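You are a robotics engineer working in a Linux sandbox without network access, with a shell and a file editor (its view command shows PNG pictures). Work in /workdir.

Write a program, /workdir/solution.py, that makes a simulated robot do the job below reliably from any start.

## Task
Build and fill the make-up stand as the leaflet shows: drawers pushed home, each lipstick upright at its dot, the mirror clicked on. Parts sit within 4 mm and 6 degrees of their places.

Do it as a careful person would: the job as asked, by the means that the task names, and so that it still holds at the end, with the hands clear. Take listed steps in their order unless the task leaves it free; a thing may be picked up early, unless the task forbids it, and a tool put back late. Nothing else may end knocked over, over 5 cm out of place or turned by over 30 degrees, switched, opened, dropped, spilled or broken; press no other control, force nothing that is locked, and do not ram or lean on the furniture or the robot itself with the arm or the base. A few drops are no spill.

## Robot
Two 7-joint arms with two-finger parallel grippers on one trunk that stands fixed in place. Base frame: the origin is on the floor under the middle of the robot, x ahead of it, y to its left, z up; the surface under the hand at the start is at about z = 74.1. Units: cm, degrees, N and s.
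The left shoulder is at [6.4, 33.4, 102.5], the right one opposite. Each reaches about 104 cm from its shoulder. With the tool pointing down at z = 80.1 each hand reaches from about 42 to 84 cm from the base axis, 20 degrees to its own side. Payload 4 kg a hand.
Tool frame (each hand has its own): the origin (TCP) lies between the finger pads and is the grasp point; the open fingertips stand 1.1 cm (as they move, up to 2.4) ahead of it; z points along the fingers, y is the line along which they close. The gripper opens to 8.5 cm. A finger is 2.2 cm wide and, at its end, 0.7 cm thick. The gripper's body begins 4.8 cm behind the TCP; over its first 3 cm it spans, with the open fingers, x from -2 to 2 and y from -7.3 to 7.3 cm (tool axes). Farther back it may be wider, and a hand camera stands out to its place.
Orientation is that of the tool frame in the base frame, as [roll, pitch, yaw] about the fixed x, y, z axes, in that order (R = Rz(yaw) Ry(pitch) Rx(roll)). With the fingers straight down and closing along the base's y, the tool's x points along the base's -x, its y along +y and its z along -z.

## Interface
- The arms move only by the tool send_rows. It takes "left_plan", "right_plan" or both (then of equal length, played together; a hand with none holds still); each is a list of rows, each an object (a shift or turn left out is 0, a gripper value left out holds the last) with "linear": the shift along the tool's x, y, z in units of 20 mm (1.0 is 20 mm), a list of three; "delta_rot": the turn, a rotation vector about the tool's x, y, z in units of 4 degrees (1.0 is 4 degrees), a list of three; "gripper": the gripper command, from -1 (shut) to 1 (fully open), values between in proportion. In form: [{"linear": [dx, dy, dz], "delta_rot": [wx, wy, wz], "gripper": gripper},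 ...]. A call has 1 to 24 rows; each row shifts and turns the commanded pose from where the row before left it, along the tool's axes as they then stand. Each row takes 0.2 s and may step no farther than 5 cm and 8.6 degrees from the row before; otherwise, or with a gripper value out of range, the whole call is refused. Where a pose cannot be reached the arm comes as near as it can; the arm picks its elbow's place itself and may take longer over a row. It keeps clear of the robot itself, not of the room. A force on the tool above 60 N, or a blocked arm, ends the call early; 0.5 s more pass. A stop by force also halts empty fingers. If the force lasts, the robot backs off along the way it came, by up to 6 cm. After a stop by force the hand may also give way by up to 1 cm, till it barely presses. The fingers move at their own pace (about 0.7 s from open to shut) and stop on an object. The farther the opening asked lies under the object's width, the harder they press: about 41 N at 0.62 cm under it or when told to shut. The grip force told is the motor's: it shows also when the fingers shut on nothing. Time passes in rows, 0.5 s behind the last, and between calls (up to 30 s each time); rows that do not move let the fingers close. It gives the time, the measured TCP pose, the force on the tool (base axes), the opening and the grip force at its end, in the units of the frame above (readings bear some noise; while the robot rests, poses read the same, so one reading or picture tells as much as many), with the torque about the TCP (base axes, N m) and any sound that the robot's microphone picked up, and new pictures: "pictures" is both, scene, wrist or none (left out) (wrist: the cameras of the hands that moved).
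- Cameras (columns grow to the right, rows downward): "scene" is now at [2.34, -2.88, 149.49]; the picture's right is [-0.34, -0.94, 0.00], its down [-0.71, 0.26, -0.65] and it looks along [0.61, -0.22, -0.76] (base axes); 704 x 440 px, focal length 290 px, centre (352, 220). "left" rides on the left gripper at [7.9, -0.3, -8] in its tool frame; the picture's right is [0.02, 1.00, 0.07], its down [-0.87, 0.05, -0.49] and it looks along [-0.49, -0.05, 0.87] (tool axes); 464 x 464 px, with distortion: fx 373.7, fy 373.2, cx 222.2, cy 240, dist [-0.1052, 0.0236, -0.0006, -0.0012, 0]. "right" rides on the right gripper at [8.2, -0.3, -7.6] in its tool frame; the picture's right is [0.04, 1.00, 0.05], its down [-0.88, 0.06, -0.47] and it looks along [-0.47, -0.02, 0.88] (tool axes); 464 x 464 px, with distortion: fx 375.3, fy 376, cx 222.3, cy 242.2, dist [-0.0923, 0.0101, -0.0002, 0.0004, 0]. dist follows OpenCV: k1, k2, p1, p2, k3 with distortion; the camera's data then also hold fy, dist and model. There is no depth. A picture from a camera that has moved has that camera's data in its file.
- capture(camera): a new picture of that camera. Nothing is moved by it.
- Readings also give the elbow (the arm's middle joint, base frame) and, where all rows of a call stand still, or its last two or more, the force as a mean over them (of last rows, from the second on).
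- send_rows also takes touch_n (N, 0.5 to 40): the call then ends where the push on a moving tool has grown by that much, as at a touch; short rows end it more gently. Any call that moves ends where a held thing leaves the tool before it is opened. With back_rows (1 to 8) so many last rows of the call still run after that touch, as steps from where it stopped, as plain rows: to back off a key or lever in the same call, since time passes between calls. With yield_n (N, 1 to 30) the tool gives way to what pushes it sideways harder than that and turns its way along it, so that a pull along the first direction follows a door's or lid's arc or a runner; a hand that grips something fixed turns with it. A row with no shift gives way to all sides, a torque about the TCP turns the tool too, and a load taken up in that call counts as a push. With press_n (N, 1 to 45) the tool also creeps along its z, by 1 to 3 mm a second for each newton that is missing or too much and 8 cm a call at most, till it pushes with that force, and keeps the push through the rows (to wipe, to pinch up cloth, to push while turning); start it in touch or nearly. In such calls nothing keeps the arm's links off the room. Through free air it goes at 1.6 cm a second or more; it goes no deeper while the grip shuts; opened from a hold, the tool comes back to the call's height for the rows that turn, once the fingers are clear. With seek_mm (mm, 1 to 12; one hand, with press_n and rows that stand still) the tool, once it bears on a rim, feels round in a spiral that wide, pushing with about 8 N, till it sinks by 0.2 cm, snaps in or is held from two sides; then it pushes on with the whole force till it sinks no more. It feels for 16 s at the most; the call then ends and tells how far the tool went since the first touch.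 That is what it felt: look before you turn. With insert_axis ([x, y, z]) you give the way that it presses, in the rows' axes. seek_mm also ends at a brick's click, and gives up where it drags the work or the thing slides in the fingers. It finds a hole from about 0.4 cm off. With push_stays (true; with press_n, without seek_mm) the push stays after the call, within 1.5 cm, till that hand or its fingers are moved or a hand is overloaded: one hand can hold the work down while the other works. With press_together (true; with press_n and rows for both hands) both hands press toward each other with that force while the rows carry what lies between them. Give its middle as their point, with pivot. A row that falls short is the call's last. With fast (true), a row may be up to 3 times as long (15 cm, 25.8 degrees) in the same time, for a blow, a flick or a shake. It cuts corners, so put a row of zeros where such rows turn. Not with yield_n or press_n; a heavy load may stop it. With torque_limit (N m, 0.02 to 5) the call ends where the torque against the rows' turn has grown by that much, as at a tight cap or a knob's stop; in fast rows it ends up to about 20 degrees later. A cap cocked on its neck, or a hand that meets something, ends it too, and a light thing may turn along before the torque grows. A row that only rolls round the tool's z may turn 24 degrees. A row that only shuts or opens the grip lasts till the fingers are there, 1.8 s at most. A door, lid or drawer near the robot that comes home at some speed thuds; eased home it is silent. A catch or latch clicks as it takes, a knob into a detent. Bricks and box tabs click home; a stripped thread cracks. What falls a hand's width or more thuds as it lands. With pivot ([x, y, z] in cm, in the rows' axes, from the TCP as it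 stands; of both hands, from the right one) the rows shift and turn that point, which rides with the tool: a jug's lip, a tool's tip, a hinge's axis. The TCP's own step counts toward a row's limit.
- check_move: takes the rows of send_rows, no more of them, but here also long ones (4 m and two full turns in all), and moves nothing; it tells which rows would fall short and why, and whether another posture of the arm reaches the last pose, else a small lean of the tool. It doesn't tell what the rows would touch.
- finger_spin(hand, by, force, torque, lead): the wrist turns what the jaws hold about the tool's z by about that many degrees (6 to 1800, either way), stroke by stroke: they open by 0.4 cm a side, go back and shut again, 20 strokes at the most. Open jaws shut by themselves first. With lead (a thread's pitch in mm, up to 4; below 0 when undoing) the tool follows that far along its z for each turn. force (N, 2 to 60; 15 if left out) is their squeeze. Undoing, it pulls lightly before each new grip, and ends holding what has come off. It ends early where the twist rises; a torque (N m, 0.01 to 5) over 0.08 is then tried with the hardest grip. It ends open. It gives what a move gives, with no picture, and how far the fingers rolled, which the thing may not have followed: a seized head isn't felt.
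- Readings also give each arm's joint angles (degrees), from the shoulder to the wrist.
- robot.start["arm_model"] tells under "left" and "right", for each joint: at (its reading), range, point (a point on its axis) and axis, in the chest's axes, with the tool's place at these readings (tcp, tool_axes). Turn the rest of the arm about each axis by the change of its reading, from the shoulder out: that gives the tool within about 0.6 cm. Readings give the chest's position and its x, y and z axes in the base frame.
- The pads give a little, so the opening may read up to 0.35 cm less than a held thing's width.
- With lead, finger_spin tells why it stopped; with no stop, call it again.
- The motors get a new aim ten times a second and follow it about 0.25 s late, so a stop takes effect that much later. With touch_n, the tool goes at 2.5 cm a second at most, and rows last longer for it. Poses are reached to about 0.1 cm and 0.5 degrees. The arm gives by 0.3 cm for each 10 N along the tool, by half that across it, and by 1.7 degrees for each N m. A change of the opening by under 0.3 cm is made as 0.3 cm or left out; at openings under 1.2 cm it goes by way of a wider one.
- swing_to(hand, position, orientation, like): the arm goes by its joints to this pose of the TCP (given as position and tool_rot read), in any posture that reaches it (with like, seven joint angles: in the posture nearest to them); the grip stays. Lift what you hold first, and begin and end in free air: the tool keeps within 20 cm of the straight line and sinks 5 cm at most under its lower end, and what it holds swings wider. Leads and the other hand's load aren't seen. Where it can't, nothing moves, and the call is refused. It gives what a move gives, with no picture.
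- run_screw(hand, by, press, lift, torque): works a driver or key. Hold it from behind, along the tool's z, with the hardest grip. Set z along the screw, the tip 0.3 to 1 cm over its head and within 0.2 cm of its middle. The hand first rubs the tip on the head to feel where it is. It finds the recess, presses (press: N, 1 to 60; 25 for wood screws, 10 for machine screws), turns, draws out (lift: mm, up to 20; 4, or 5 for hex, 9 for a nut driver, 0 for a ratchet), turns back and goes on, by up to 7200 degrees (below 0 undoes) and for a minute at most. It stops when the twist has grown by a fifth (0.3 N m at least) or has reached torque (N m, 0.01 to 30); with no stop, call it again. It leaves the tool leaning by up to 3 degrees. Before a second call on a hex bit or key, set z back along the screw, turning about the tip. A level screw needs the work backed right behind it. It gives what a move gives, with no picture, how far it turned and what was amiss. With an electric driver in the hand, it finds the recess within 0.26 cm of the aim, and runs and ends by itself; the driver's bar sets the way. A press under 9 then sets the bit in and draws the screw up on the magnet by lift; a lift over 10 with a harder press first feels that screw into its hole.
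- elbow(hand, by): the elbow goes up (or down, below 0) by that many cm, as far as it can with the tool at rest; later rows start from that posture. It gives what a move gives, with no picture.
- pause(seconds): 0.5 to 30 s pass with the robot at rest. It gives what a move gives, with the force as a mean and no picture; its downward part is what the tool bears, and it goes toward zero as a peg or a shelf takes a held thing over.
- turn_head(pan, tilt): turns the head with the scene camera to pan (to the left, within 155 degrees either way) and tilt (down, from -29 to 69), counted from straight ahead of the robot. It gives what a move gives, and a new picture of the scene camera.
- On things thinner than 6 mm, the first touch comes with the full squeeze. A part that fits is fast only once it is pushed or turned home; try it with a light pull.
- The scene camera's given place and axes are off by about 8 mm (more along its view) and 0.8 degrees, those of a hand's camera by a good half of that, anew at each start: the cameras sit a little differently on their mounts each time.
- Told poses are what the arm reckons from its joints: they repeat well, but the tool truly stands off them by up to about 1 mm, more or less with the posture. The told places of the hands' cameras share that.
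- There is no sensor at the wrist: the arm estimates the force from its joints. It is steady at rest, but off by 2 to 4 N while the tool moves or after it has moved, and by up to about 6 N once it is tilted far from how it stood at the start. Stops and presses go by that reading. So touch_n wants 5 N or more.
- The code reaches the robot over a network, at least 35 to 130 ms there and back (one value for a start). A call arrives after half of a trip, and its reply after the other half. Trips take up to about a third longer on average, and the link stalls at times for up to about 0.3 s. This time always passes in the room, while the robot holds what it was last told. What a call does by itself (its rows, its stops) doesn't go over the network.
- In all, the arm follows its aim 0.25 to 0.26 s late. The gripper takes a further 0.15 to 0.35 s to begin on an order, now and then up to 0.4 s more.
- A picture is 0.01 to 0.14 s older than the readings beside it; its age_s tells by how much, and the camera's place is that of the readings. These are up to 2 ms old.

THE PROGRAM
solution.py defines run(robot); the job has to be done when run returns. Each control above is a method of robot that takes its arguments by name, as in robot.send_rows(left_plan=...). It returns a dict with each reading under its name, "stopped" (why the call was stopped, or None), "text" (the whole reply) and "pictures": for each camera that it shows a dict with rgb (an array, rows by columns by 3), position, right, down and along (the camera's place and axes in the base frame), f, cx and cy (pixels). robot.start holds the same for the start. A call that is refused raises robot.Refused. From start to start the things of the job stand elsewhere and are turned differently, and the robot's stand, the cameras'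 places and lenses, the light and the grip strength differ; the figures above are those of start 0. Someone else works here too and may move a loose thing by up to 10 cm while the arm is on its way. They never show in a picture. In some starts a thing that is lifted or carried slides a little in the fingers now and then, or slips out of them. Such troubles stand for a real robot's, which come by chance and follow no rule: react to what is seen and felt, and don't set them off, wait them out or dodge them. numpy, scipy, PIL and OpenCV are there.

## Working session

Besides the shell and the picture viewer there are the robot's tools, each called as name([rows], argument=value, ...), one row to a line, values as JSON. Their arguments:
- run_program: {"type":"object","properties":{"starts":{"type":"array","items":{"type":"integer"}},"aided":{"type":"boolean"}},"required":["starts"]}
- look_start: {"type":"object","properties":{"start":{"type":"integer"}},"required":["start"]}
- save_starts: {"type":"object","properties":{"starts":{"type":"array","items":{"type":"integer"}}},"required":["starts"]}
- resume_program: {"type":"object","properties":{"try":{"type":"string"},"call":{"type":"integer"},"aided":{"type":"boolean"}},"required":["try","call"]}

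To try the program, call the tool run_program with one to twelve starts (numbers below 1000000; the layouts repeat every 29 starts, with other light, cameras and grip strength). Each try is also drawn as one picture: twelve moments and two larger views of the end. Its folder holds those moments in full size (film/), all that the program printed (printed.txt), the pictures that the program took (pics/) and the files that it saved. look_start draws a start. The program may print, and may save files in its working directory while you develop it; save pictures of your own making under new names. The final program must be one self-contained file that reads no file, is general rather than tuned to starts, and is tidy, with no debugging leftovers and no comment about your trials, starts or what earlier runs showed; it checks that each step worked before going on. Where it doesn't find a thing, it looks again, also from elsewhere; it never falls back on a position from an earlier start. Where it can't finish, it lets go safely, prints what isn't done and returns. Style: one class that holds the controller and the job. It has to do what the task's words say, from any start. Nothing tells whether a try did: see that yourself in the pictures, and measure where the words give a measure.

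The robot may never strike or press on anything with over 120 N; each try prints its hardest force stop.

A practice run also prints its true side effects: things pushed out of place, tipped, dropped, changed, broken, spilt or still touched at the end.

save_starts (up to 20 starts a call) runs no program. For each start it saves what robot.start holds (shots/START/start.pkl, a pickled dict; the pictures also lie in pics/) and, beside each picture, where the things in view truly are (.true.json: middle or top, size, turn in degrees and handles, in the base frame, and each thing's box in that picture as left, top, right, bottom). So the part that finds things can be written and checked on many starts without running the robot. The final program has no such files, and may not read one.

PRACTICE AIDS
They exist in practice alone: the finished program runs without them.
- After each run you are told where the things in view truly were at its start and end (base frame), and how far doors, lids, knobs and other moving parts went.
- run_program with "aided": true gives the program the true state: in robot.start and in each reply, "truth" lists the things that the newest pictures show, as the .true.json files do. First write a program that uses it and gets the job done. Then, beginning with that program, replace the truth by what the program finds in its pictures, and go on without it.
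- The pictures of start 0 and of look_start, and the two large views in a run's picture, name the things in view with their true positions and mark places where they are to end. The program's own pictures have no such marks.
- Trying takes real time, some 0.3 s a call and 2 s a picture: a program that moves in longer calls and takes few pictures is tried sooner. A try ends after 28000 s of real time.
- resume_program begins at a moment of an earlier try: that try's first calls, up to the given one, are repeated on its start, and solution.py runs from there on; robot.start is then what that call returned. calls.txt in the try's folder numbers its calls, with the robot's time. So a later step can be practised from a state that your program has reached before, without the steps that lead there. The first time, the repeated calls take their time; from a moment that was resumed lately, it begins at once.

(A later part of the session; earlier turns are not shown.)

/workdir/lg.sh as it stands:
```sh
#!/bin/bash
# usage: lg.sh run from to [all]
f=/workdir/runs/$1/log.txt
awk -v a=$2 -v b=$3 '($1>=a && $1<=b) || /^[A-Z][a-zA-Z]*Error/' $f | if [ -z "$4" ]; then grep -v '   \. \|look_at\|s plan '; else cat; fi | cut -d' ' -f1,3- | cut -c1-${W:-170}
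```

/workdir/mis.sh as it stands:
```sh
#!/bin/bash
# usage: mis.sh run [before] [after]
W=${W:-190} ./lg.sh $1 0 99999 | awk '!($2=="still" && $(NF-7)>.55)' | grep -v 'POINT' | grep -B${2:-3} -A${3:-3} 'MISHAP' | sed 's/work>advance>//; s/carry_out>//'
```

run_program(starts=[106,108,109,110,111,112,113,114])

```text
start 106: the program ran to its end; ended at 1362 s after 807 calls; force stops 0; side effects: none; picture: runs/051_start106/film.png
truly, at the start (base frame, cm): make-up stand base middle [64.2, -19.6, 74.5], turned -103.0 degrees; upright panel middle [72.7, 22.2, 77.7], turned 52.0 degrees; upright panel middle [70.2, 21.0, 77.7], turned 52.0 degrees; upright panel middle [67.9, 18.0, 77.7], turned 52.0 degrees; white back panel middle [75.0, 27.0, 77.3], turned 142.0 degrees; pink drawer middle [56.8, 7.7, 76.4], turned -19.0 degrees; pink drawer middle [74.7, 1.5, 76.4], turned -106.0 degrees; top deck middle [88.0, -40.4, 75.6], turned -159.0 degrees; ruby lipstick middle [50.5, -69.9, 77.3], turned 50.0 degrees; rose lipstick middle [41.2, -55.8, 77.3], turned -19.0 degrees; coral lipstick middle [52.2, -23.1, 77.3], turned 127.0 degrees; plum lipstick middle [61.8, -41.8, 77.3], turned 28.0 degrees; cocoa lipstick middle [67.0, -42.2, 77.3], turned -169.0 degrees; onyx lipstick middle [54.0, -50.4, 77.3], turned -25.0 degrees; black powder brush middle [46.5, -27.4, 80.6], turned 113.0 degrees; teal shadow brush middle [44.6, -31.3, 79.8], turned -27.0 degrees
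truly, at the end (base frame, cm): make-up stand base middle [61.5, -17.2, 74.5], turned -132.0 degrees; upright panel middle [61.6, -17.2, 77.9], turned 48.0 degrees; upright panel middle [54.0, -25.6, 77.9], turned 49.0 degrees; upright panel middle [69.1, -8.8, 77.9], turned 48.0 degrees; pink drawer middle [64.8, -12.4, 77.8], turned -132.0 degrees; pink drawer middle [57.3, -20.9, 77.8], turned -132.0 degrees; top deck middle [61.9, -17.5, 82.5], turned -132.0 degrees; ruby lipstick middle [67.4, -11.0, 85.4], turned 98.0 degrees; rose lipstick middle [65.1, -13.5, 85.4], turned 75.0 degrees; coral lipstick middle [62.9, -16.0, 85.4], turned 115.0 degrees; plum lipstick middle [60.6, -18.6, 85.4], turned 61.0 degrees; cocoa lipstick middle [58.2, -21.2, 85.4], turned -151.0 degrees; onyx lipstick middle [56.0, -23.7, 85.4], turned 8.0 degrees; black powder brush middle [71.6, -13.5, 87.9], turned 116.0 degrees; teal shadow brush middle [61.7, -24.5, 87.2], turned -83.0 degrees; teal shadow brush middle [68.9, -16.6, 87.2], turned 151.0 degrees
The stand is built and filled.
calls 807 real 1613

start 108: the program ran to its end; ended at 1316 s after 796 calls; force stops 0; side effects: none; picture: runs/051_start108/film.png
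truly, at the start (base frame, cm): make-up stand base middle [68.8, 8.9, 75.5], turned 15.0 degrees; upright panel middle [61.4, 47.0, 78.8], turned 93.0 degrees; upright panel middle [60.4, 41.5, 78.8], turned 93.0 degrees; upright panel middle [62.7, 39.3, 78.8], turned 93.0 degrees; white back panel middle [61.3, 50.9, 78.4], turned -177.0 degrees; pink drawer middle [50.3, 26.8, 77.5], turned 4.0 degrees; pink drawer middle [70.5, 25.2, 77.5], turned -78.0 degrees; top deck middle [95.2, -8.3, 76.6], turned 98.0 degrees; ruby lipstick middle [73.1, -16.4, 78.3], turned 141.0 degrees; rose lipstick middle [81.2, -24.2, 78.3], turned -144.0 degrees; coral lipstick middle [85.0, -27.5, 78.3], turned 164.0 degrees; plum lipstick middle [82.2, -38.5, 78.3], turned 6.0 degrees; cocoa lipstick middle [68.1, -15.6, 78.3], turned -55.0 degrees; onyx lipstick middle [64.5, -11.9, 78.3], turned -85.0 degrees; black powder brush middle [60.1, -15.9, 81.7], turned -160.0 degrees; teal shadow brush middle [60.5, -20.2, 80.9], turned -64.0 degrees
truly, at the end (base frame, cm): make-up stand base middle [57.2, 6.2, 75.5], turned -58.0 degrees; upright panel middle [51.2, 16.0, 79.0], turned -58.0 degrees; upright panel middle [57.4, 6.3, 79.0], turned -57.0 degrees; upright panel middle [63.5, -3.4, 79.0], turned 123.0 degrees; white back panel middle [62.6, 9.7, 78.5], turned -58.0 degrees; pink drawer middle [59.8, 1.0, 78.8], turned -58.0 degrees; pink drawer middle [53.6, 10.7, 78.8], turned -58.0 degrees; top deck middle [57.7, 6.5, 83.6], turned -58.0 degrees; ruby lipstick middle [52.8, 13.8, 86.6], turned 158.0 degrees; rose lipstick middle [54.6, 10.8, 86.6], turned -37.0 degrees; coral lipstick middle [56.5, 7.8, 86.6], turned -88.0 degrees; plum lipstick middle [58.4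, 4.9, 86.6], turned -8.0 degrees; cocoa lipstick middle [60.2, 1.9, 86.6], turned -68.0 degrees; onyx lipstick middle [62.1, -1.0, 86.6], turned -53.0 degrees; black powder brush middle [66.8, 0.9, 89.2], turned -23.0 degrees; teal shadow brush middle [58.8, 13.7, 88.4], turned -90.0 degrees
Mishap: the upright is not where it was.
The stand is built and filled.
calls 796 real 1586

start 109: the program ran to its end; ended at 1249 s after 786 calls; force stops 0; side effects: none; picture: runs/051_start109/film.png
truly, at the start (base frame, cm): make-up stand base middle [57.9, -9.9, 74.2], turned -30.0 degrees; upright panel middle [66.7, 33.9, 77.5], turned 81.0 degrees; upright panel middle [66.5, 28.0, 77.5], turned 82.0 degrees; upright panel middle [65.9, 24.0, 77.5], turned 82.0 degrees; white back panel middle [66.6, 36.0, 77.1], turned 172.0 degrees; pink drawer middle [58.8, 8.3, 76.2], turned -88.0 degrees; pink drawer middle [74.0, 7.3, 76.2], turned 170.0 degrees; top deck middle [71.6, -38.0, 75.3], turned 159.0 degrees; ruby lipstick middle [52.3, -41.9, 77.1], turned 173.0 degrees; rose lipstick middle [52.9, -24.6, 77.1], turned -117.0 degrees; coral lipstick middle [54.0, -33.5, 77.1], turned -134.0 degrees; plum lipstick middle [49.9, -50.0, 77.1], turned -165.0 degrees; cocoa lipstick middle [49.9, -27.9, 77.1], turned -44.0 degrees; onyx lipstick middle [70.9, -53.7, 77.1], turned 174.0 degrees; black powder brush middle [42.1, -31.0, 80.5], turned 49.0 degrees; teal shadow brush middle [42.4, -35.5, 79.7], turned -105.0 degrees
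truly, at the end (base frame, cm): make-up stand base middle [49.1, -3.9, 74.2], turned -89.0 degrees; upright panel middle [49.2, -3.9, 77.8], turned 92.0 degrees; upright panel middle [49.1, 7.8, 77.8], turned -90.0 degrees; upright panel middle [49.4, -15.7, 77.8], turned 92.0 degrees; white back panel middle [55.7, -3.8, 77.3], turned -89.0 degrees; pink drawer middle [48.4, 1.9, 77.6], turned -89.0 degrees; pink drawer middle [48.5, -9.8, 77.6], turned -89.0 degrees; top deck middle [49.6, -3.9, 82.5], turned -89.0 degrees; ruby lipstick middle [49.2, 5.0, 85.5], turned -126.0 degrees; rose lipstick middle [49.2, 1.4, 85.5], turned -86.0 degrees; coral lipstick middle [49.3, -2.2, 85.5], turned -104.0 degrees; plum lipstick middle [49.4, -5.7, 85.5], turned -105.0 degrees; cocoa lipstick middle [49.4, -9.3, 85.5], turned -28.0 degrees; onyx lipstick middle [49.5, -12.9, 85.5], turned -140.0 degrees; black powder brush middle [54.2, 6.1, 88.2], turned 80.0 degrees; teal shadow brush middle [54.5, -9.4, 87.4], turned -60.0 degrees
Mishap: stopped in row 2 (left hand): the held thing left the tool.
The stand is built and filled.
calls 786 real 1473

start 110: the program ran to its end; ended at 481 s after 274 calls; force stops 0; side effects: none; picture: runs/051_start110/film.png
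truly, at the start (base frame, cm): make-up stand base middle [70.6, -3.5, 74.0], turned 88.0 degrees; upright panel middle [75.2, 38.7, 77.1], turned 84.0 degrees; upright panel middle [74.8, 35.1, 77.1], turned 84.0 degrees; upright panel middle [74.4, 31.4, 77.1], turned 84.0 degrees; white back panel middle [74.9, 41.0, 76.7], turned 174.0 degrees; pink drawer middle [57.8, 17.4, 75.9], turned -106.0 degrees; pink drawer middle [78.8, 17.7, 75.9], turned -102.0 degrees; top deck middle [83.0, -34.0, 75.0], turned -82.0 degrees; ruby lipstick middle [66.8, -30.0, 76.7], turned -83.0 degrees; rose lipstick middle [57.2, -14.2, 76.7], turned 103.0 degrees; coral lipstick middle [70.1, -34.6, 76.7], turned 67.0 degrees; plum lipstick middle [53.9, -19.5, 76.7], turned -173.0 degrees; cocoa lipstick middle [61.2, -43.6, 76.7], turned -30.0 degrees; onyx lipstick middle [63.8, -57.9, 76.7], turned -138.0 degrees; black powder brush middle [53.9, -24.0, 79.9], turned -60.0 degrees; teal shadow brush middle [53.9, -28.2, 79.2], turned 35.0 degrees
truly, at the end (base frame, cm): make-up stand base middle [62.1, -3.2, 74.0], turned -153.0 degrees; upright panel middle [71.9, 1.8, 77.3], turned 27.0 degrees; upright panel middle [62.2, -3.3, 77.3], turned 27.0 degrees; white back panel middle [75.2, 39.6, 76.2], turned 177.0 degrees; pink drawer middle [57.8, 17.4, 75.9], turned -106.0 degrees; pink drawer middle [78.8, 17.7, 75.9], turned -102.0 degrees; top deck middle [83.0, -34.0, 75.0], turned -82.0 degrees; ruby lipstick middle [66.8, -30.0, 76.7], turned -83.0 degrees; coral lipstick middle [70.1, -34.6, 76.7], turned 67.0 degrees; cocoa lipstick middle [61.2, -43.6, 76.7], turned -30.0 degrees; onyx lipstick middle [63.8, -57.9, 76.7], turned -138.0 degrees; teal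 shadow brush middle [53.9, -42.6, 79.2], turned -164.0 degrees; black powder brush middle [53.9, -32.3, 79.9], turned -113.0 degrees; gold mirror stem middle [53.9, -36.5, 77.5], turned -87.0 degrees; round mirror middle [60.0, 33.7, 78.5], turned 128.0 degrees; mirror rest middle [59.0, 32.5, 74.2], turned -79.0 degrees
Mishap: the fingers met something on their way to the upright.
Mishap: there is no free way for the right arm.
Mishap: there is no free way for the right arm.
Mishap: there is no free way for the right arm.
Mishap: there is no free way for the right arm.
Mishap: there is no free way for the right arm.
Mishap: there is no free way for the right arm.
Mishap: there is no free way for the right arm.
Not done: back panel, 15 more.
calls 274 real 641

start 111: the program ran to its end; ended at 1344 s after 789 calls; force stops 0; side effects: none; picture: runs/051_start111/film.png
truly, at the start (base frame, cm): make-up stand base middle [54.5, 14.9, 74.1], turned -175.0 degrees; upright panel middle [58.2, 58.5, 77.2], turned 120.0 degrees; upright panel middle [62.2, 54.8, 77.2], turned 123.0 degrees; upright panel middle [64.2, 51.7, 77.2], turned 123.0 degrees; white back panel middle [58.2, 61.1, 76.8], turned -147.0 degrees; pink drawer middle [46.1, 31.0, 76.0], turned -102.0 degrees; pink drawer middle [62.6, 33.0, 76.0], turned -72.0 degrees; top deck middle [78.7, -13.7, 75.1], turned 90.0 degrees; ruby lipstick middle [62.8, -33.6, 76.7], turned 159.0 degrees; rose lipstick middle [60.8, -3.3, 76.7], turned -72.0 degrees; coral lipstick middle [66.8, -28.5, 76.7], turned -25.0 degrees; plum lipstick middle [53.8, -3.8, 76.7], turned -46.0 degrees; cocoa lipstick middle [62.5, -16.7, 76.7], turned 137.0 degrees; onyx lipstick middle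 [60.6, -21.5, 76.7], turned 111.0 degrees; black powder brush middle [45.3, -3.6, 80.0], turned 77.0 degrees; teal shadow brush middle [45.8, -7.7, 79.2], turned -153.0 degrees
truly, at the end (base frame, cm): make-up stand base middle [54.5, 14.9, 74.1], turned -175.0 degrees; upright panel middle [65.4, 15.7, 77.4], turned 5.0 degrees; upright panel middle [43.6, 13.8, 77.4], turned 5.0 degrees; upright panel middle [54.5, 14.8, 77.4], turned 5.0 degrees; pink drawer middle [49.0, 15.1, 77.2], turned -175.0 degrees; pink drawer middle [59.9, 16.0, 77.2], turned -175.0 degrees; top deck middle [54.6, 14.4, 81.8], turned -175.0 degrees; ruby lipstick middle [62.8, 15.4, 84.6], turned 134.0 degrees; rose lipstick middle [59.5, 15.1, 84.6], turned -52.0 degrees; coral lipstick middle [56.2, 14.8, 84.6], turned -33.0 degrees; plum lipstick middle [53.0, 14.4, 84.6], turned -56.0 degrees; cocoa lipstick middle [49.5, 14.2, 84.6], turned 157.0 degrees; onyx lipstick middle [46.3, 13.9, 84.6], turned -154.0 degrees; black powder brush middle [64.2, 10.8, 87.1], turned -159.0 degrees; teal shadow brush middle [49.8, 9.4, 86.4], turned -177.0 degrees; teal shadow brush middle [60.2, 10.4, 86.4], turned 80.0 degrees
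Mishap: the right arm did not follow its way.
The stand is built and filled.
calls 789 real 1544

start 112: the program ran to its end; ended at 1183 s after 715 calls; force stops 0; side effects: none; picture: runs/051_start112/film.png
truly, at the start (base frame, cm): make-up stand base middle [60.7, 18.6, 74.9], turned 139.0 degrees; upright panel middle [64.2, 63.2, 78.1], turned 118.0 degrees; upright panel middle [66.0, 59.8, 78.1], turned 117.0 degrees; upright panel middle [67.8, 56.4, 78.1], turned 118.0 degrees; white back panel middle [62.5, 66.7, 77.8], turned -153.0 degrees; pink drawer middle [45.9, 40.0, 76.9], turned -70.0 degrees; pink drawer middle [61.5, 41.5, 76.9], turned -83.0 degrees; top deck middle [92.6, -7.3, 76.0], turned 119.0 degrees; ruby lipstick middle [68.2, -3.8, 77.7], turned -74.0 degrees; rose lipstick middle [72.4, -16.4, 77.7], turned -98.0 degrees; coral lipstick middle [70.2, 2.5, 77.7], turned -107.0 degrees; plum lipstick middle [63.0, -7.2, 77.7], turned -96.0 degrees; cocoa lipstick middle [74.8, -10.7, 77.7], turned -54.0 degrees; onyx lipstick middle [74.3, -0.6, 77.7], turned 71.0 degrees; black powder brush middle [54.7, -2.4, 81.1], turned -99.0 degrees; teal shadow brush middle [58.7, -21.3, 80.3], turned 166.0 degrees
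truly, at the end (base frame, cm): make-up stand base middle [60.7, 18.6, 74.9], turned 139.0 degrees; upright panel middle [69.3, 11.0, 78.4], turned 139.0 degrees; upright panel middle [52.1, 26.0, 78.4], turned 139.0 degrees; upright panel middle [60.7, 18.5, 78.4], turned 139.0 degrees; white back panel middle [56.6, 13.8, 77.9], turned 139.0 degrees; pink drawer middle [65.4, 15.4, 78.2], turned 139.0 degrees; pink drawer middle [56.9, 22.8, 78.2], turned 139.0 degrees; top deck middle [60.4, 18.2, 82.9], turned 139.0 degrees; ruby lipstick middle [67.1, 12.7, 85.9], turned -25.0 degrees; rose lipstick middle [64.5, 15.0, 85.9], turned -95.0 degrees; coral lipstick middle [61.9, 17.2, 85.9], turned -119.0 degrees; plum lipstick middle [59.3, 19.6, 85.9], turned -62.0 degrees; cocoa lipstick middle [56.7, 21.8, 85.9], turned -65.0 degrees; onyx lipstick middle [54.1, 24.1, 85.9], turned 121.0 degrees; black powder brush middle [50.1, 21.1, 88.5], turned -66.0 degrees; teal shadow brush middle [53.3, 18.3, 87.7], turned -177.0 degrees
The stand is built and filled.
calls 715 real 1427

start 113: the program ran to its end; ended at 1254 s after 745 calls; force stops 0; side effects: none; picture: runs/051_start113/film.png
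truly, at the start (base frame, cm): make-up stand base middle [64.1, 16.6, 74.2], turned -62.0 degrees; upright panel middle [57.7, 61.9, 77.4], turned 133.0 degrees; upright panel middle [57.5, 58.9, 77.4], turned 134.0 degrees; upright panel middle [62.8, 56.4, 77.4], turned 133.0 degrees; white back panel middle [55.1, 64.6, 77.0], turned 43.0 degrees; pink drawer middle [45.8, 38.6, 76.1], turned 22.0 degrees; pink drawer middle [62.3, 43.9, 76.1], turned -80.0 degrees; top deck middle [92.2, 5.1, 75.3], turned 171.0 degrees; ruby lipstick middle [71.9, -1.3, 76.9], turned -112.0 degrees; rose lipstick middle [73.5, 2.3, 76.9], turned 37.0 degrees; coral lipstick middle [59.0, -11.7, 76.9], turned -91.0 degrees; plum lipstick middle [80.8, -27.6, 76.9], turned 25.0 degrees; cocoa lipstick middle [72.4, -8.7, 76.9], turned 5.0 degrees; onyx lipstick middle [60.4, -4.0, 76.9], turned -180.0 degrees; black powder brush middle [49.1, 2.0, 80.2], turned 138.0 degrees; teal shadow brush middle [50.5, -1.9, 79.5], turned 24.0 degrees
truly, at the end (base frame, cm): make-up stand base middle [64.2, 13.2, 74.2], turned -165.0 degrees; upright panel middle [53.6, 10.3, 77.6], turned 15.0 degrees; upright panel middle [64.2, 13.1, 77.6], turned 15.0 degrees; upright panel middle [74.9, 15.9, 77.6], turned 15.0 degrees; pink drawer middle [69.5, 15.2, 77.4], turned -165.0 degrees; pink drawer middle [58.7, 12.4, 77.4], turned -165.0 degrees; top deck middle [64.3, 12.8, 82.0], turned -165.0 degrees; ruby lipstick middle [72.4, 15.2, 84.9], turned -97.0 degrees; rose lipstick middle [69.1, 14.4, 84.9], turned 96.0 degrees; coral lipstick middle [65.9, 13.5, 84.9], turned -77.0 degrees; plum lipstick middle [62.7, 12.6, 84.9], turned 25.0 degrees; cocoa lipstick middle [59.3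, 11.8, 84.9], turned 19.0 degrees; onyx lipstick middle [56.1, 10.9, 84.9], turned -151.0 degrees; black powder brush middle [56.4, 6.1, 87.4], turned 168.0 degrees; teal shadow brush middle [70.6, 9.8, 86.7], turned 53.0 degrees; teal shadow brush middle [60.5, 7.1, 86.7], turned 34.0 degrees
The stand is built and filled.
calls 745 real 1483

start 114: the program ran to its end; ended at 1378 s after 803 calls; force stops 0; side effects: none; picture: runs/051_start114/film.png
truly, at the start (base frame, cm): make-up stand base middle [70.6, 3.9, 73.7], turned 58.0 degrees; upright panel middle [66.4, 45.5, 76.9], turned 85.0 degrees; upright panel middle [66.1, 41.7, 76.9], turned 86.0 degrees; upright panel middle [65.7, 38.0, 76.9], turned 85.0 degrees; white back panel middle [66.7, 49.2, 76.5], turned 175.0 degrees; pink drawer middle [54.7, 25.4, 75.6], turned -82.0 degrees; pink drawer middle [71.6, 25.7, 75.6], turned -92.0 degrees; top deck middle [85.7, -23.0, 74.8], turned -70.0 degrees; ruby lipstick middle [71.5, -36.1, 76.4], turned -127.0 degrees; rose lipstick middle [63.5, -30.2, 76.4], turned 160.0 degrees; coral lipstick middle [62.6, -20.9, 76.4], turned -34.0 degrees; plum lipstick middle [66.9, -26.3, 76.4], turned -29.0 degrees; cocoa lipstick middle [63.7, -16.3, 76.4], turned -95.0 degrees; onyx lipstick middle [74.7, -27.8, 76.4], turned -49.0 degrees; black powder brush middle [51.7, -19.3, 79.7], turned -54.0 degrees; teal shadow brush middle [53.4, -23.2, 79.0], turned -65.0 degrees
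truly, at the end (base frame, cm): make-up stand base middle [52.6, 3.8, 73.7], turned -76.0 degrees; upright panel middle [50.0, 14.7, 77.1], turned -76.0 degrees; upright panel middle [52.7, 3.9, 77.1], turned -75.0 degrees; upright panel middle [55.4, -6.9, 77.1], turned -75.0 degrees; white back panel middle [58.6, 5.4, 76.6], turned 104.0 degrees; pink drawer middle [53.3, -1.8, 76.9], turned -76.0 degrees; pink drawer middle [50.6, 9.0, 76.9], turned -76.0 degrees; top deck middle [53.2, 4.0, 81.6], turned -76.0 degrees; ruby lipstick middle [50.8, 12.1, 84.4], turned -67.0 degrees; rose lipstick middle [51.7, 8.8, 84.4], turned -128.0 degrees; coral lipstick middle [52.5, 5.6, 84.4], turned -20.0 degrees; plum lipstick middle [53.2, 2.3, 84.4], turned -177.0 degrees; cocoa lipstick middle [54.2, -1.0, 84.4], turned -84.0 degrees; onyx lipstick middle [55.0, -4.4, 84.4], turned -35.0 degrees; black powder brush middle [55.3, 14.2, 87.0], turned -41.0 degrees; teal shadow brush middle [56.3, 10.2, 86.2], turned -21.0 degrees
Mishap: stopped in row 6 (right hand): the held thing left the tool.
The stand is built and filled.
calls 803 real 1596
```

```bash
cd /workdir && W=260 ./mis.sh 051_start110 22 6 | head -120; echo ======; W=260 ./mis.sh 051_start111 12 6
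```

```text
66 short upright 0.02
68 measure upright 0.69 [-0.01 -0.17 -0.07 -0.3 0.18 -0.22] base 0.94 [-0.04 -0.01 -0.01 0 -0.01 -0.06] [-0.02 -0.06 -0.08 0.13 0.01 -0.03]
72 measure upright 0.76 [-0.09 0.01 0.05 0.12 0.21 0.37] base 0.94 [0.01 -0.01 0 -0.02 0.01 0.05] [-0.04 -0.07 -0.08 0.12 0.03 -0.04]
72 PLACED upright [-0.03 -0.04 -0.01 -0.14 0.33 0.34]
72 jobs [14, 14, 10, 24, 10, 26, 10, 26, 28, 16, 14, 14, 16, 28, 16, 16, 17, 17, 8, 14]
72 stand 713 stay 686.25 best 108.96 50.96 [70.68 -3.48 73.38 0 0 88.3] [61.68 -3.48 73.38 0 0 -151.7]
72 ASIDE rose lipstick [62 -22 73.38 0 0 30]
80 measure rose lipstick 0.73 [-0.01 0.17 0 -0.15 0.08 0]
93 measure rose lipstick 0.78 [0 0 -0.01 -0.27 0.04 0] [0.01 0.01 0 -0.01 0.01 0]
100 DRAG right -20 21 21
107 ELBOW right [54 64 45 52 -32 59 -24] [39 59 0 51 16 56 -47]
109 measure upright 0.66 [0.17 -0.01 0 0.01 -0.25 -0.3]
121 measure upright 0.73 [0 -0.02 -0.04 -0.25 0.14 -0.5] base 0.89 [0.13 0.08 -0.04 -0.01 -0.04 -0.76] [0.04 0 -0.03 -0.04 -0.04 0.1]
123 CHOSEN upright left [0 0 5.2] -10 0.85 3.10 left [0 0 5.2] -10 1.32 3.10 meet None cost 2.17
128 measure upright 0.86 [-0.18 -0.47 0.01 0.13 -0.06 1.58]
145 measure upright 0.70 [0 -0.06 -0.04 -0.18 0 0] base 0.86 [0.07 0.05 0.06 0.04 0.14 0.24] [-0.03 0.01 -0.12 0.09 -0.01 0.01]
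150 short upright 0.01
152 measure upright 0.67 [-0.01 -0.02 -0.1 0.11 0.06 0.01] base 0.75 [-0.75 -0.38 0 0.01 -0.12 0.11] [0 -0.06 -0.08 0.04 -0.03 -0.04]
156 measure upright 0.76 [-0.03 -0.02 0.05 0.17 -0.79 0.18] base 0.82 [-0.03 -0.01 -0.01 0.03 0.13 -0.03] [-0.06 0.02 -0.09 0.12 0.04 -0.02]
156 PLACED upright [-0.03 0.04 -0.02 -0.43 0.27 0.08]
156 CHOSEN upright left [0 0 5.2] -20 10.99 1.10 left [0 0 5.2] -20 1.09 3.10 meet None cost 12.08
161 measure upright 0.79 [-0.53 -0.2 0 0.04 -0.44 2.76]
167 MISHAP the fingers met something on their way to the upright fetch>grasp
210 ELBOW right [-19 58 -49 52 0 77 23] [-2 51 0 54 -40 84 43]
212 measure base 0.76 [0.19 0.04 0.04 -0.01 0.26 -0.1] [0.04 0.1 0.1 -0.16 0 0.09] [-0.18 0.02 -0.04 0.02 -0.18 -0.22] [0.03 0.06 0.04 -0.12 -0.01 -0.03]
212 still back panel 0.37 464.37 [-0.34 -0.19 0.16 -1.85 0.2 1.35]
219 measure back panel 0.33 [-0.32 0.94 0.09 -0.27 -0.4 1.26] [-0.07 -0.03 -0.01 0.06 -0.12 -0.01]
225 likeliest back panel 0.55 1 [75.16 41.41 73.68]
225 REFOUND back panel [75.16 41.41 73.68 22.9 0 -4]
225 CHOSEN upright left [0 0 7.7] -10 19.32 3.10 left [0 0 7.7] -10 17.80 3.10 meet None cost 37.11
229 measure upright 0.85 [0.01 -0.12 0 0.01 -0.1 0.14]
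243 measure upright 0.77 [0.03 -0.25 -0.13 -0.27 -0.32 0.02] base 0.81 [-0.09 0.01 0.01 -0.03 0.07 0.08] [-0.15 0.07 -0.12 0.04 -0.14 -0.14]
248 short upright 0.04
250 measure upright 0.68 [-0.01 -0.21 -0.11 -0.12 0.15 -0.19] base 0.75 [-0.02 -0.03 0 -0.02 0.01 -0.11] [-0.14 0.08 -0.1 0.01 -0.14 -0.1]
254 measure upright 0.83 [-0.07 -0.04 0.11 0.03 0.11 0.14] base 0.79 [0.01 0.03 -0.01 -0.07 0.03 0.1] [-0.15 0.08 -0.11 0.02 -0.16 -0.13]
254 PLACED upright [0 -0.05 -0.01 -0.37 0.24 -0.13]
254 CHOSEN back panel left [-8 0 5.5] -10 4.28 3.00 left [-8 0 5.5] -10 4.49 3.00 meet None cost 8.76
274 travel fault right 30 [54.58 33.45 90.25 147.2 35.1 154] [44 -45.45 108 180 0 0]
274 MISHAP there is no free way for the right arm approach>from_all_sides>poise>travel>cross>park>travel>cross>plan_travel
274 travel fault right 30 [54.58 33.45 90.25 147.2 35.1 154] [44 -45.45 108 180 0 0]
274 MISHAP there is no free way for the right arm take_stock>park_both>park>travel>cross>plan_travel
274 travel fault right 30 [54.58 33.45 90.25 147.2 35.1 154] [44 -45.45 108 180 0 0]
274 MISHAP there is no free way for the right arm take_stock>park_both>park>travel>cross>plan_travel
274 travel fault right 30 [54.58 33.45 90.25 147.2 35.1 154] [44 -45.45 108 180 0 0]
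274 MISHAP there is no free way for the right arm take_stock>park_both>park>travel>cross>plan_travel
274 travel fault right 30 [54.58 33.45 90.25 147.2 35.1 154] [44 -45.45 108 180 0 0]
274 MISHAP there is no free way for the right arm take_stock>park_both>park>travel>cross>plan_travel
274 travel fault right 30 [54.58 33.45 90.25 147.2 35.1 154] [44 -45.45 108 180 0 0]
274 MISHAP there is no free way for the right arm take_stock>park_both>park>travel>cross>plan_travel
274 travel fault right 30 [54.58 33.45 90.25 147.2 35.1 154] [44 -45.45 108 180 0 0]
274 MISHAP there is no free way for the right arm take_stock>park_both>park>travel>cross>plan_travel
274 travel fault right 30 [54.58 33.45 90.25 147.2 35.1 154] [44 -45.45 108 180 0 0]
======
202 measure deck 0.70 [0 -0.01 0.01 -0.18 -0.09 -0.02] base 0.62 [-0.03 0.01 -0.01 0 0.01 0.02] [-0.06 -0.01 0.08 0 0.09 0.03]
206 measure deck 0.75 [0.01 0.02 0.1 0.47 0 -0.04] base 0.63 [0.01 -0.01 -0.01 0 0 -0.01] [0.02 -0.01 0.06 0 0 -0.05]
206 PLACED deck [0.04 0 0.06 0.05 0 0.17]
214 measure deck 0.74 [-0.01 0.03 0 -0.02 -0.02 -0.02] [0.03 -0.02 0.04 -0.05 -0.02 -0.02]
214 DOTS ['ruby', 'rose', 'cora', 'plum', 'coco', 'onyx'] [6.19 2.88 2.74 2.09 2.39 0.42] [13.23 3.88 3.67 5.46 4.06 7.45]
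214 CHOSEN drawer left [-2.4 -5.8 4] 0 6.38 2.80 left [-2.4 -5.8 4] 0 11.63 1.80 meet None cost 18.01
218 measure drawer 0.87 [0 -0.01 0.01 -0.07 -0.06 -0.01]
230 measure drawer 0.84 [0 -0.05 0.01 -0.16 -0.03 -0.18] deck 0.72 [0.07 -0.08 0 0.02 -0.09 0.06] [0.01 -0.05 0.03 0.01 0.05 0.03]
241 measure drawer 0.80 [0.01 -0.01 0 -0.14 -0.07 -0.04] deck 0.59 [0 0.09 -0.01 0.08 0.05 -0.14] [0 0.02 -0.01 -0.1 -0.02 0.07]
242 slid [-0.14 -4.56 0.06 -1.01 -0.05 0.1]
247 ELBOW right [105 30 87 104 137 -37 61] [47 12 0 103 31 32 176]
248 ASTRAY right 0.09 0.26 [97 19 67 104 165 -29 37] [44 -44 108 180 0 0]
248 MISHAP the right arm did not follow its way push_home>poise>travel>cross>park>travel>cross
251 UNFLIP right [97 19 67 104 165 -29 37]
251 travel fault right 7.62 ease -7.62 [25 8 0 97 9 4 -165] 6 19 over 0.00 [49.92 1.46 107.04 -150.6 28.2 -108.4] [56.29 -28.89 101.9 -173.1 31.1 -152.2]
255 travel fault right 4.49 ease 7.72 [-178 2 180 110 90 64 69] 8 29 over 9.43 [64.45 -51.36 130.68 -83.6 50.9 -120.5] [44 -44 108 180 0 0]
259 UNWIND right [110.5 -22.6 106.5 88.8 21.6 84.7 -4.9]
260 UNWOUND right [-14.7 11.4 1.8 87.4 -0.3 80.9 16.2] [44.07 -43.91 108 179.9 -0.3 -0.3] time_s: 476.5
294 measure deck 0.76 [-0.02 -0.04 0.07 -0.05 -0.01 -0.02] [-0.05 0 -0.04 -0.03 -0.05 -0.01] [-0.02 0.01 -0.04 0.01 -0.05 -0.02] [0.01 0 0.03 -0.06 -0.02 0.01]
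```

View /workdir/runs/051_start110/film.png

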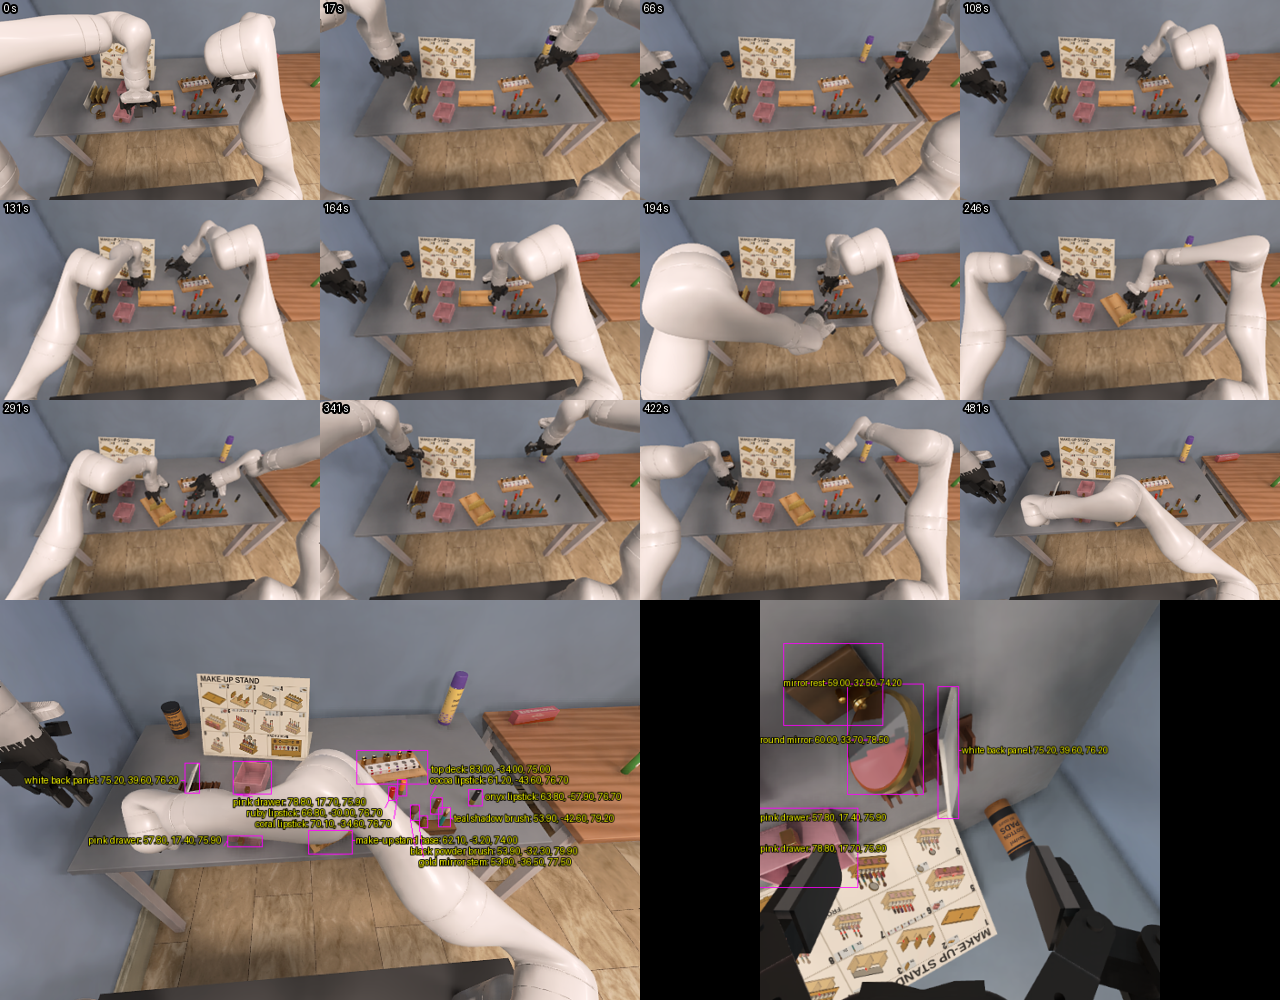

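```bash
cd /workdir && cat src/g_see.py; W=220 ./lg.sh 051_start110 254 274 all | head -50
```

```text
    # ------------------------------------------------------------ looking

    def picture(self, hand):
        shot, mount = self.robot.capture(camera=hand)['pictures'][hand], self.mounts[hand]
        tools = {hand: told_camera(shot) @ inverse(mount.told), OTHER[hand]: self.tool(OTHER[hand])}
        return make_view(hand, shot, mount, tools, [thing('hand', hand_shape(self.opening(side)), pose(), side) for side in tools])

    def viewpoint(self, hand, points, distance, dislike, headroom):
        """The best tool pose from which to see the points, and its cost; dislike rates the lines of sight."""
        target, camera = points.mean(0), self.mounts[hand].told @ self.mounts[hand].pose
        obstacles, other = self.obstacles(), OTHER[hand]
        blockers = [(item.shape, self.where(item), -.1) for item in self.things]
        blockers.append((hand_shape(round(self.opening(other), 1)), self.tool(other), .3))
        tools = np.vstack([pose(target) @ GAZES @ shift(z=-distance - more) @ turn(X, -7) @ inverse(camera) for more in (0, 7, 16)])
        towards = apply(inverse(self.aims[hand] @ camera @ turn(X, 7)), target)
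        if angle_between(towards, Z) < 14 and norm(towards) > distance - 5:
            tools = np.vstack([tools, self.aims[hand][None]])
        eyes = (tools @ camera)[:, :3, 3]
        costs = self.strain(hand, tools, 10) + dislike(unit(target - eyes)) + .5 * abs(norm(target - eyes, axis=1) - distance)
        costs += 5 * np.maximum(self.height + headroom - tools[:, 2, 3], 0)
        costs += 4 * (norm(tools[:, :3, 3] - self.aims[hand][:3, 3], axis=1) > .1)
        best = np.inf, None
        for index in np.argsort(costs):
            if costs[index] >= best[0]:
                break
            if self.arm_gap(hand, [tools[index]]) > 6:
                cost = costs[index] + 25 * (1 - unhidden(eyes[index], points, blockers).mean())
                if cost < best[0] and self.clearance(hand_shape(WIDE_OPEN), [tools[index]], obstacles, 4) > 3.9:
                    best = cost, tools[index]
        return best

    def look_at(self, points, distance, dislike, hands=SIDES, headroom=0.):
        """A picture of the points by the free hand that sees them best, as a list of one view or none."""
        for _ in range(4):
            options = [(*self.viewpoint(hand, points, distance, dislike, headroom), hand) for hand in hands if not self.held(hand)]
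            cost, tool, hand = min(options, key=first_of)
            log('look_at', hand, cost)  #D
            if tool is None:
                break
            with contextlib.suppress(RuntimeError):
                if sum(apart(tool, self.aims[hand])) > .1:
                    self.travel(hand, tool)
                if self.opening(hand) < 8:
                    self.set_opening(hand, WIDE_OPEN)
                return [self.picture(hand)]
        return []

    def look_round(self, place, distance, count, hands=SIDES):
        """Pictures of a place from several sides, from above whatever may have come to stand there."""
        views = []

        def dislike(rays):
            return 20 * abs(rays[:, 2] + .85) + sum(30 * np.maximum(rays @ view.told[:3, 2] - .5, 0) for view in views)

        for _ in range(count):
            views += self.look_at(np.array([place]), distance, dislike, hands, TALLEST + 2)
        return views

    def sweep(self, skew=0):
        """Pictures of the whole table from above, by both hands at once."""
        columns = [((8, 0), (-52, -4)), ((28, 10), (-34, -3)), ((44, 20), (-12, 0))]
        views = []
        for x, lean, row in ((66, 36, columns), (51, 17, columns[::-1])):
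            for column in row:
                goals = {hand: shift(x, y, self.height + 38) @ turn(X, roll) @ turn(Z, -skew * SIDES[hand])
                         @ turn(Y, -lean) @ FINGERS_DOWN for hand, (y, roll) in zip(SIDES, column)}
                views += self.look_from(goals, WIDE_OPEN)
        return views

    def look_from(self, goals, opening):
        """Takes the free hands, high above the table, to their goals, and a picture with each."""
        paths, goals = {}, {hand: goal for hand, goal in goals.items() if not self.held(hand)}
        for hand, goal in goals.items():
            above = drawn_in(hand, shift(z=goal[2, 3] - self.aims[hand][2, 3]) @ self.aims[hand])
            paths[hand] = route(hand, self.joints(hand), [self.aims[hand], above], [goal])
        self.play(paths, opening)
        return [self.picture(hand) for hand in goals]

    # ------------------------------------------------------------ finding

    def resize(self, factor):
        self.scale *= factor
        for name, kind in self.kinds.items():
            rescale(kind.shape, 1 if name == 'leaflet' else factor)

    def spread(self, item, spread):
        """The spread of a thing's pose, without the turn that a round thing doesn't show."""
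        return np.array(spread, float) * [1, 1, 1, 1, 1, self.kinds[item.name].symmetry != ROUND]

    def overlaps(self, item, others):
        """Whether a thing would reach into one of the others, or lie in the leaflet's plane like a picture in it."""
        points = apply(self.where(item), item.shape.skin - .15 * item.shape.normals)
        for other in others:
            depth, share = (.8, .4) if other.name == 'leaflet' else (-.1, .08)
            local = apply(inverse(self.where(other)), points)
            if norm(local - other.shape.centre, axis=1).min() < other.shape.radius and (distance_to(other.shape, local) < depth).mean() > share:
                return True
        return False

    def likeliest(self, name, views, stances, near=None, height_doubt=.15, tilt_doubt=.5, on_top=False):
        """The best match in the views for a kind of thing, among the known things or on top of them, with its score."""
        kind, area, others = self.kinds[name], self.table, self.things
        if near is not None:
            area = area * (.2 * within(9, near) + .8 * within(18, near))
        layer = layer_maker(views, [item for item in others if not on_top or item.name in (name, 'leaflet')], self.height, self.table)

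        def offers(stance, sunk):
            period = 360 / kind.symmetry if stance[2, 2] > .99 else 360
            marks = marks_of(kind.shape, stance, sunk, on_top)
            for score, frame in proposals(marks, period, layer, area if area.any() else self.table):
                item = thing(name, kind.shape, shift(z=self.height) @ frame @ stance)
                item.sunk = sunk
                yield score, item

        best = -1., None
        ranked = heapq.merge(*itertools.starmap(offers, stances), key=lambda offer: -offer[0])
        for rank, (_, item) in enumerate(itertools.islice(ranked, 60)):
            upward = abs(item.pose[2, :3])
            shifts = (.25 + .05 * (kind.shape.high - kind.shape.low)) * (1 - upward) + height_doubt * upward
            spread = self.spread(item, np.r_[shifts, tilt_doubt * (1 - upward) + 3 * upward])
            if tilt_doubt > 2:
                fit(item, views, spread, others)
            elif kind.shape.radius < 5.5:
                adjust(sightings(views, [item], others), [(item, spread * [1, 1, 1, 1, 1, 4], item.pose)], (3, 2))
            result = fit(item, views, spread, others, wide=kind.shape.radius >= 5.5)
            score = result.support * result.amount / (result.amount + 8) * colour_match(item, views, others)
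            if score > best[0] and not self.overlaps(item, others):
                best = score, item
            if best[0] > FOUND + .1 * (rank < 19) and rank >= (6 if kind.symmetry == 1 else 1):
                break
        log('likeliest', name, best[0], rank, best[1] and best[1].pose[:3, 3])  #D
        return best

    def find(self, name, views, near=None, stances=None, enough=FOUND, perches=(), **options):
        """Finds a thing that isn't known yet, in one of the stances on the table or of the perches on other things.
        Where the views don't show it, more are taken and added to them."""
        kind = self.kinds[name]
        for attempt in range(6):
            score, item = self.likeliest(name, views, stances or [(kind.stance, kind.sunk)], near if attempt < 3 else None, **options)
            if perches and score < FOUND + .1:
                score, item = max((score, item), self.likeliest(name, views, perches, near, on_top=True, **options), key=first_of)
            if score > enough - .01 * attempt:
                self.things.append(item)
                return item
            place = near if near is not None and attempt == 0 else item and apply(item.pose, item.shape.centre)
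            if attempt in (2, 4) or place is None:
                self.park_both()
                views += self.sweep(30 * (3 - attempt))
            else:
                views += self.look_round(place, 22 + kind.shape.radius, 2)
        raise LookupError(f'the {name} is nowhere to be seen')

    def calibrate_on_fingers(self, hand, views):
        """Finds how a camera sits on its hand from where it shows the fingers."""
        mount, trials = self.mounts[hand], []
        for offset in (-.7, 0, .7):
            mount.pose = shift(y=offset)
            search(finger_sightings(views), mount, [.4, .3, .5, .1, .1, .4],
                   lambda seen: -leverage(seen, camera_of(seen.view, seen.subject)))
            fingers = finger_sightings(views)
            adjust(fingers, [(mount, np.full(6, .5), pose())])
            trials.append((support(fingers)[0], mount.pose))
        mount.pose = max(trials, key=first_of)[1]

    def calibrate(self, views, parts):
        """Fits the cameras' mounts, the kit's scale and the table's height to parts that stand on the table."""
        def scale_and_height(seen):
            outward = ((seen.world - seen.subject.pose[:3, 3]) * seen.gain).sum(1)
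            return np.c_[.03 * outward, seen.gain[:, 2]] * (seen.subject.hand is None)

        for tolerance in (5, 4, 3, 2, 1.5, 1, .8, .8):
            for part in parts:
                part.pose = levelled(part.pose, self.height)
            free = [(mount, np.full(6, .5), pose()) for mount in self.mounts.values()]
            free += [(view.error, .6 * ARM_ERROR, pose()) for view in views]
            free += [(part, np.array([1, 1, 0, 0, 0, 5.]), part.pose) for part in parts]
            step, _ = adjust(sightings(views, parts, self.things) + finger_sightings(views[:6]), free, (tolerance,),
                             scale_and_height, 2)
            self.resize(1 + .03 * step[-2])
            self.height += step[-1]
        log('calibrated', self.scale * 26.4, self.height, *[difference(pose(), m.pose) for m in self.mounts.values()], support(sightings(views, parts, self.things))[0], support(finger_sightings(views[:6]))[0])  #D

    def survey(self):
        """Calibrates the hand cameras and finds all parts and what stands in their way."""
        views = self.look_from({hand: shift(58, y, self.height + 38) @ turn(Y, -30) @ FINGERS_DOWN
                                for hand, y in zip(SIDES, (16, -30))}, 2.5) + self.sweep()
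        for hand, mount in self.mounts.items():
            own = [view for view in views if view.name == hand]
            self.calibrate_on_fingers(hand, own[:2])
            mount.table = table_colour(own, self.height)
        self.resize(.96 / self.scale)
        self.things = []
        self.table = table_area(views, self.height)
        large = ('base', 'deck', 'drawer', 'drawer')
        self.height = np.median([self.find(name, views, enough=.3, height_doubt=.8).pose[2, 3] for name in large])
        self.calibrate(views, self.things)
        self.things = []
        self.base, *_ = parts = [self.find(name, views) for name in large]
        self.find('leaflet', views)
        self.table &= within(REACH, shoulder('left')) | within(REACH, shoulder('right'))
        for hand, side in SIDES.items():
            self.parks[hand][1, 3] = side * max(44, side * self.base.pose[1, 3] + 42)
        for hand in SIDES:
            self.park(OTHER[hand])
            views += self.look_round(self.base.pose[:3, 3], 34, 3, [hand])
        self.calibrate(views, parts)
        rack = self.find('upright', views).pose[:3, 3] + 4 * Z
        for name in ('back panel', 'upright', 'upright'):
            self.find(name, views, rack)
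        for shade in SHADES:
            self.find(shade + ' lipstick', views)
        brushes = [self.find(name, views) for name in CUPS for _ in CUPS[name]]
        self.find('mirror', views)
        self.find('post', views, np.mean([part.pose[:3, 3] for part in brushes], axis=0) + 5 * Z, enough=.3)
        self.map_table(views)
        log_survey(self, views)  #D

    def map_table(self, views):
        """Maps the holders, of which the rack is hidden by its panels, the area of the job and the usable table top."""
        layer = layer_maker(views, self.things, self.height, self.table)
        dark = cv2.morphologyEx(np.uint8(np.maximum(layer('dark', .4), layer('dark', 2.6)) > .55), cv2.MORPH_OPEN, np.ones((4, 4)))
        dark |= distance_map(np.vstack([apply(panel.pose, panel.shape.skin[norm(panel.shape.skin, axis=1) < 3.5])
                                        for panel in self.things if panel.name in PANELS])) < 1.4
        cells = GRID_ORIGIN + 2 * CELL * np.argwhere(dark[::2, ::2])
        cells = cells[KDTree([item.pose[:2, 3] for item in self.things if self.kinds[item.name].stance[2, 3]]).query(cells)[0] < 6]
        self.holders = np.vstack([np.c_[cells, np.full(len(cells), self.height + z)] for z in (.9, 2.6)])
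        points = self.obstacles()
        self.bounds = ConvexHull(np.vstack([points] + [(shoulder(hand), self.parks[hand][:3, 3]) for hand in SIDES])[:, :2]).equations
        outside = distance_map(points[points[:, 2] < self.height + 2])
        bare = cv2.morphologyEx(np.uint8(layer('table', 0) > .42), cv2.MORPH_CLOSE, np.ones((3, 3)))
        self.margins = CELL * cv2.distanceTransform((outside < 1.5) | bare & (outside < 11), cv2.DIST_L2, 3)
        self.table = (outside < 3) | self.table & (outside < 25)
254 measure upright 0.83 [-0.07 -0.04 0.11 0.03 0.11 0.14] base 0.79 [0.01 0.03 -0.01 -0.07 0.03 0.1] [-0.15 0.08 -0.11 0.02 -0.16 -0.13]
254 PLACED upright [0 -0.05 -0.01 -0.37 0.24 -0.13]
254 POINT 4
254 plan back panel left [-8 0 5.5] -10 4.28 3.00 left [-8 0 5.5] -10 4.49 3.00 meet None cost 8.76
254 CHOSEN back panel left [-8 0 5.5] -10 4.28 3.00 left [-8 0 5.5] -10 4.49 3.00 meet None cost 8.76
255    . l 2 [71.35 3.19 89.17] err [0.08 0.22 -0.05] 0.21 F [-0.5 0.8 -0.2] open 3.13  
257    . l 11 [65.93 37 85.97] err [-0.01 0.18 -0.05] 0.22 F [0.2 2.3 -0.2] open 3.13  
258 look_at left 29.35
260    . l 7 [64.84 28.31 98.95] err [0.05 0.15 -0.03] 0.17 F [-0.2 1.9 -1.8] open 3.13  
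261    . l 2 [64.84 28.32 98.93] err [0.05 0.16 -0.05] 0.11 F [-0.2 2 -1.8] open 8.53  
262 look_at left 29.76
264    . l 10 [60.08 37.36 96.63] err [0.03 0.19 -0.01] 0.31 F [-0.5 -0.1 -0.7] open 8.53  
265    . l 8 [63.71 46.78 100.68] err [0.08 0.2 -0.01] 0.36 F [-1.3 0.8 -0.8] open 8.53  
266 look_at right 39.47
268    . l 8 [54.41 44.02 107.11] err [0.07 0.17 -0.05] 0.11 F [0.1 0.1 -0.9] open 8.53  
269    . l 6 [44.01 44.18 108.06] err [0.01 0.18 0.06] 0.25 F [0.6 0.4 0.1] open 8.53  
271    . r 10 [60.32 18.2 104.69] err [-0.01 0 -0.03] 0.13 F [2.6 0.6 -0.6] open 8.53  
272    . r 8 [54.57 33.53 90.39] err [-0.01 0.08 0.14] 0.39 F [1.9 1 0.9] open 8.53  
274    . l 2 [44.07 44.16 108] err [0.07 0.16 0] 0.37 F [-0.6 0.3 -0.1] open 2.99  
274 travel fault right 30 [54.58 33.45 90.25 147.2 35.1 154] [44 -45.45 108 180 0 0]
274 MISHAP there is no free way for the right arm work>advance>approach>from_all_sides>poise>travel>cross>park>travel>cross>plan_travel
274 POINT mishap
274 travel fault right 30 [54.58 33.45 90.25 147.2 35.1 154] [44 -45.45 108 180 0 0]
274 MISHAP there is no free way for the right arm take_stock>park_both>park>travel>cross>plan_travel
274 POINT mishap
274 travel fault right 30 [54.58 33.45 90.25 147.2 35.1 154] [44 -45.45 108 180 0 0]
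274 MISHAP there is no free way for the right arm take_stock>park_both>park>travel>cross>plan_travel
274 POINT mishap
274 travel fault right 30 [54.58 33.45 90.25 147.2 35.1 154] [44 -45.45 108 180 0 0]
274 MISHAP there is no free way for the right arm take_stock>park_both>park>travel>cross>plan_travel
274 POINT mishap
274 travel fault right 30 [54.58 33.45 90.25 147.2 35.1 154] [44 -45.45 108 180 0 0]
274 MISHAP there is no free way for the right arm take_stock>park_both>park>travel>cross>plan_travel
274 POINT mishap
274 travel fault right 30 [54.58 33.45 90.25 147.2 35.1 154] [44 -45.45 108 180 0 0]
274 MISHAP there is no free way for the right arm take_stock>park_both>park>travel>cross>plan_travel
274 POINT mishap
274 travel fault right 30 [54.58 33.45 90.25 147.2 35.1 154] [44 -45.45 108 180 0 0]
274 MISHAP there is no free way for the right arm take_stock>park_both>park>travel>cross>plan_travel
274 POINT mishap
274 travel fault right 30 [54.58 33.45 90.25 147.2 35.1 154] [44 -45.45 108 180 0 0]
```

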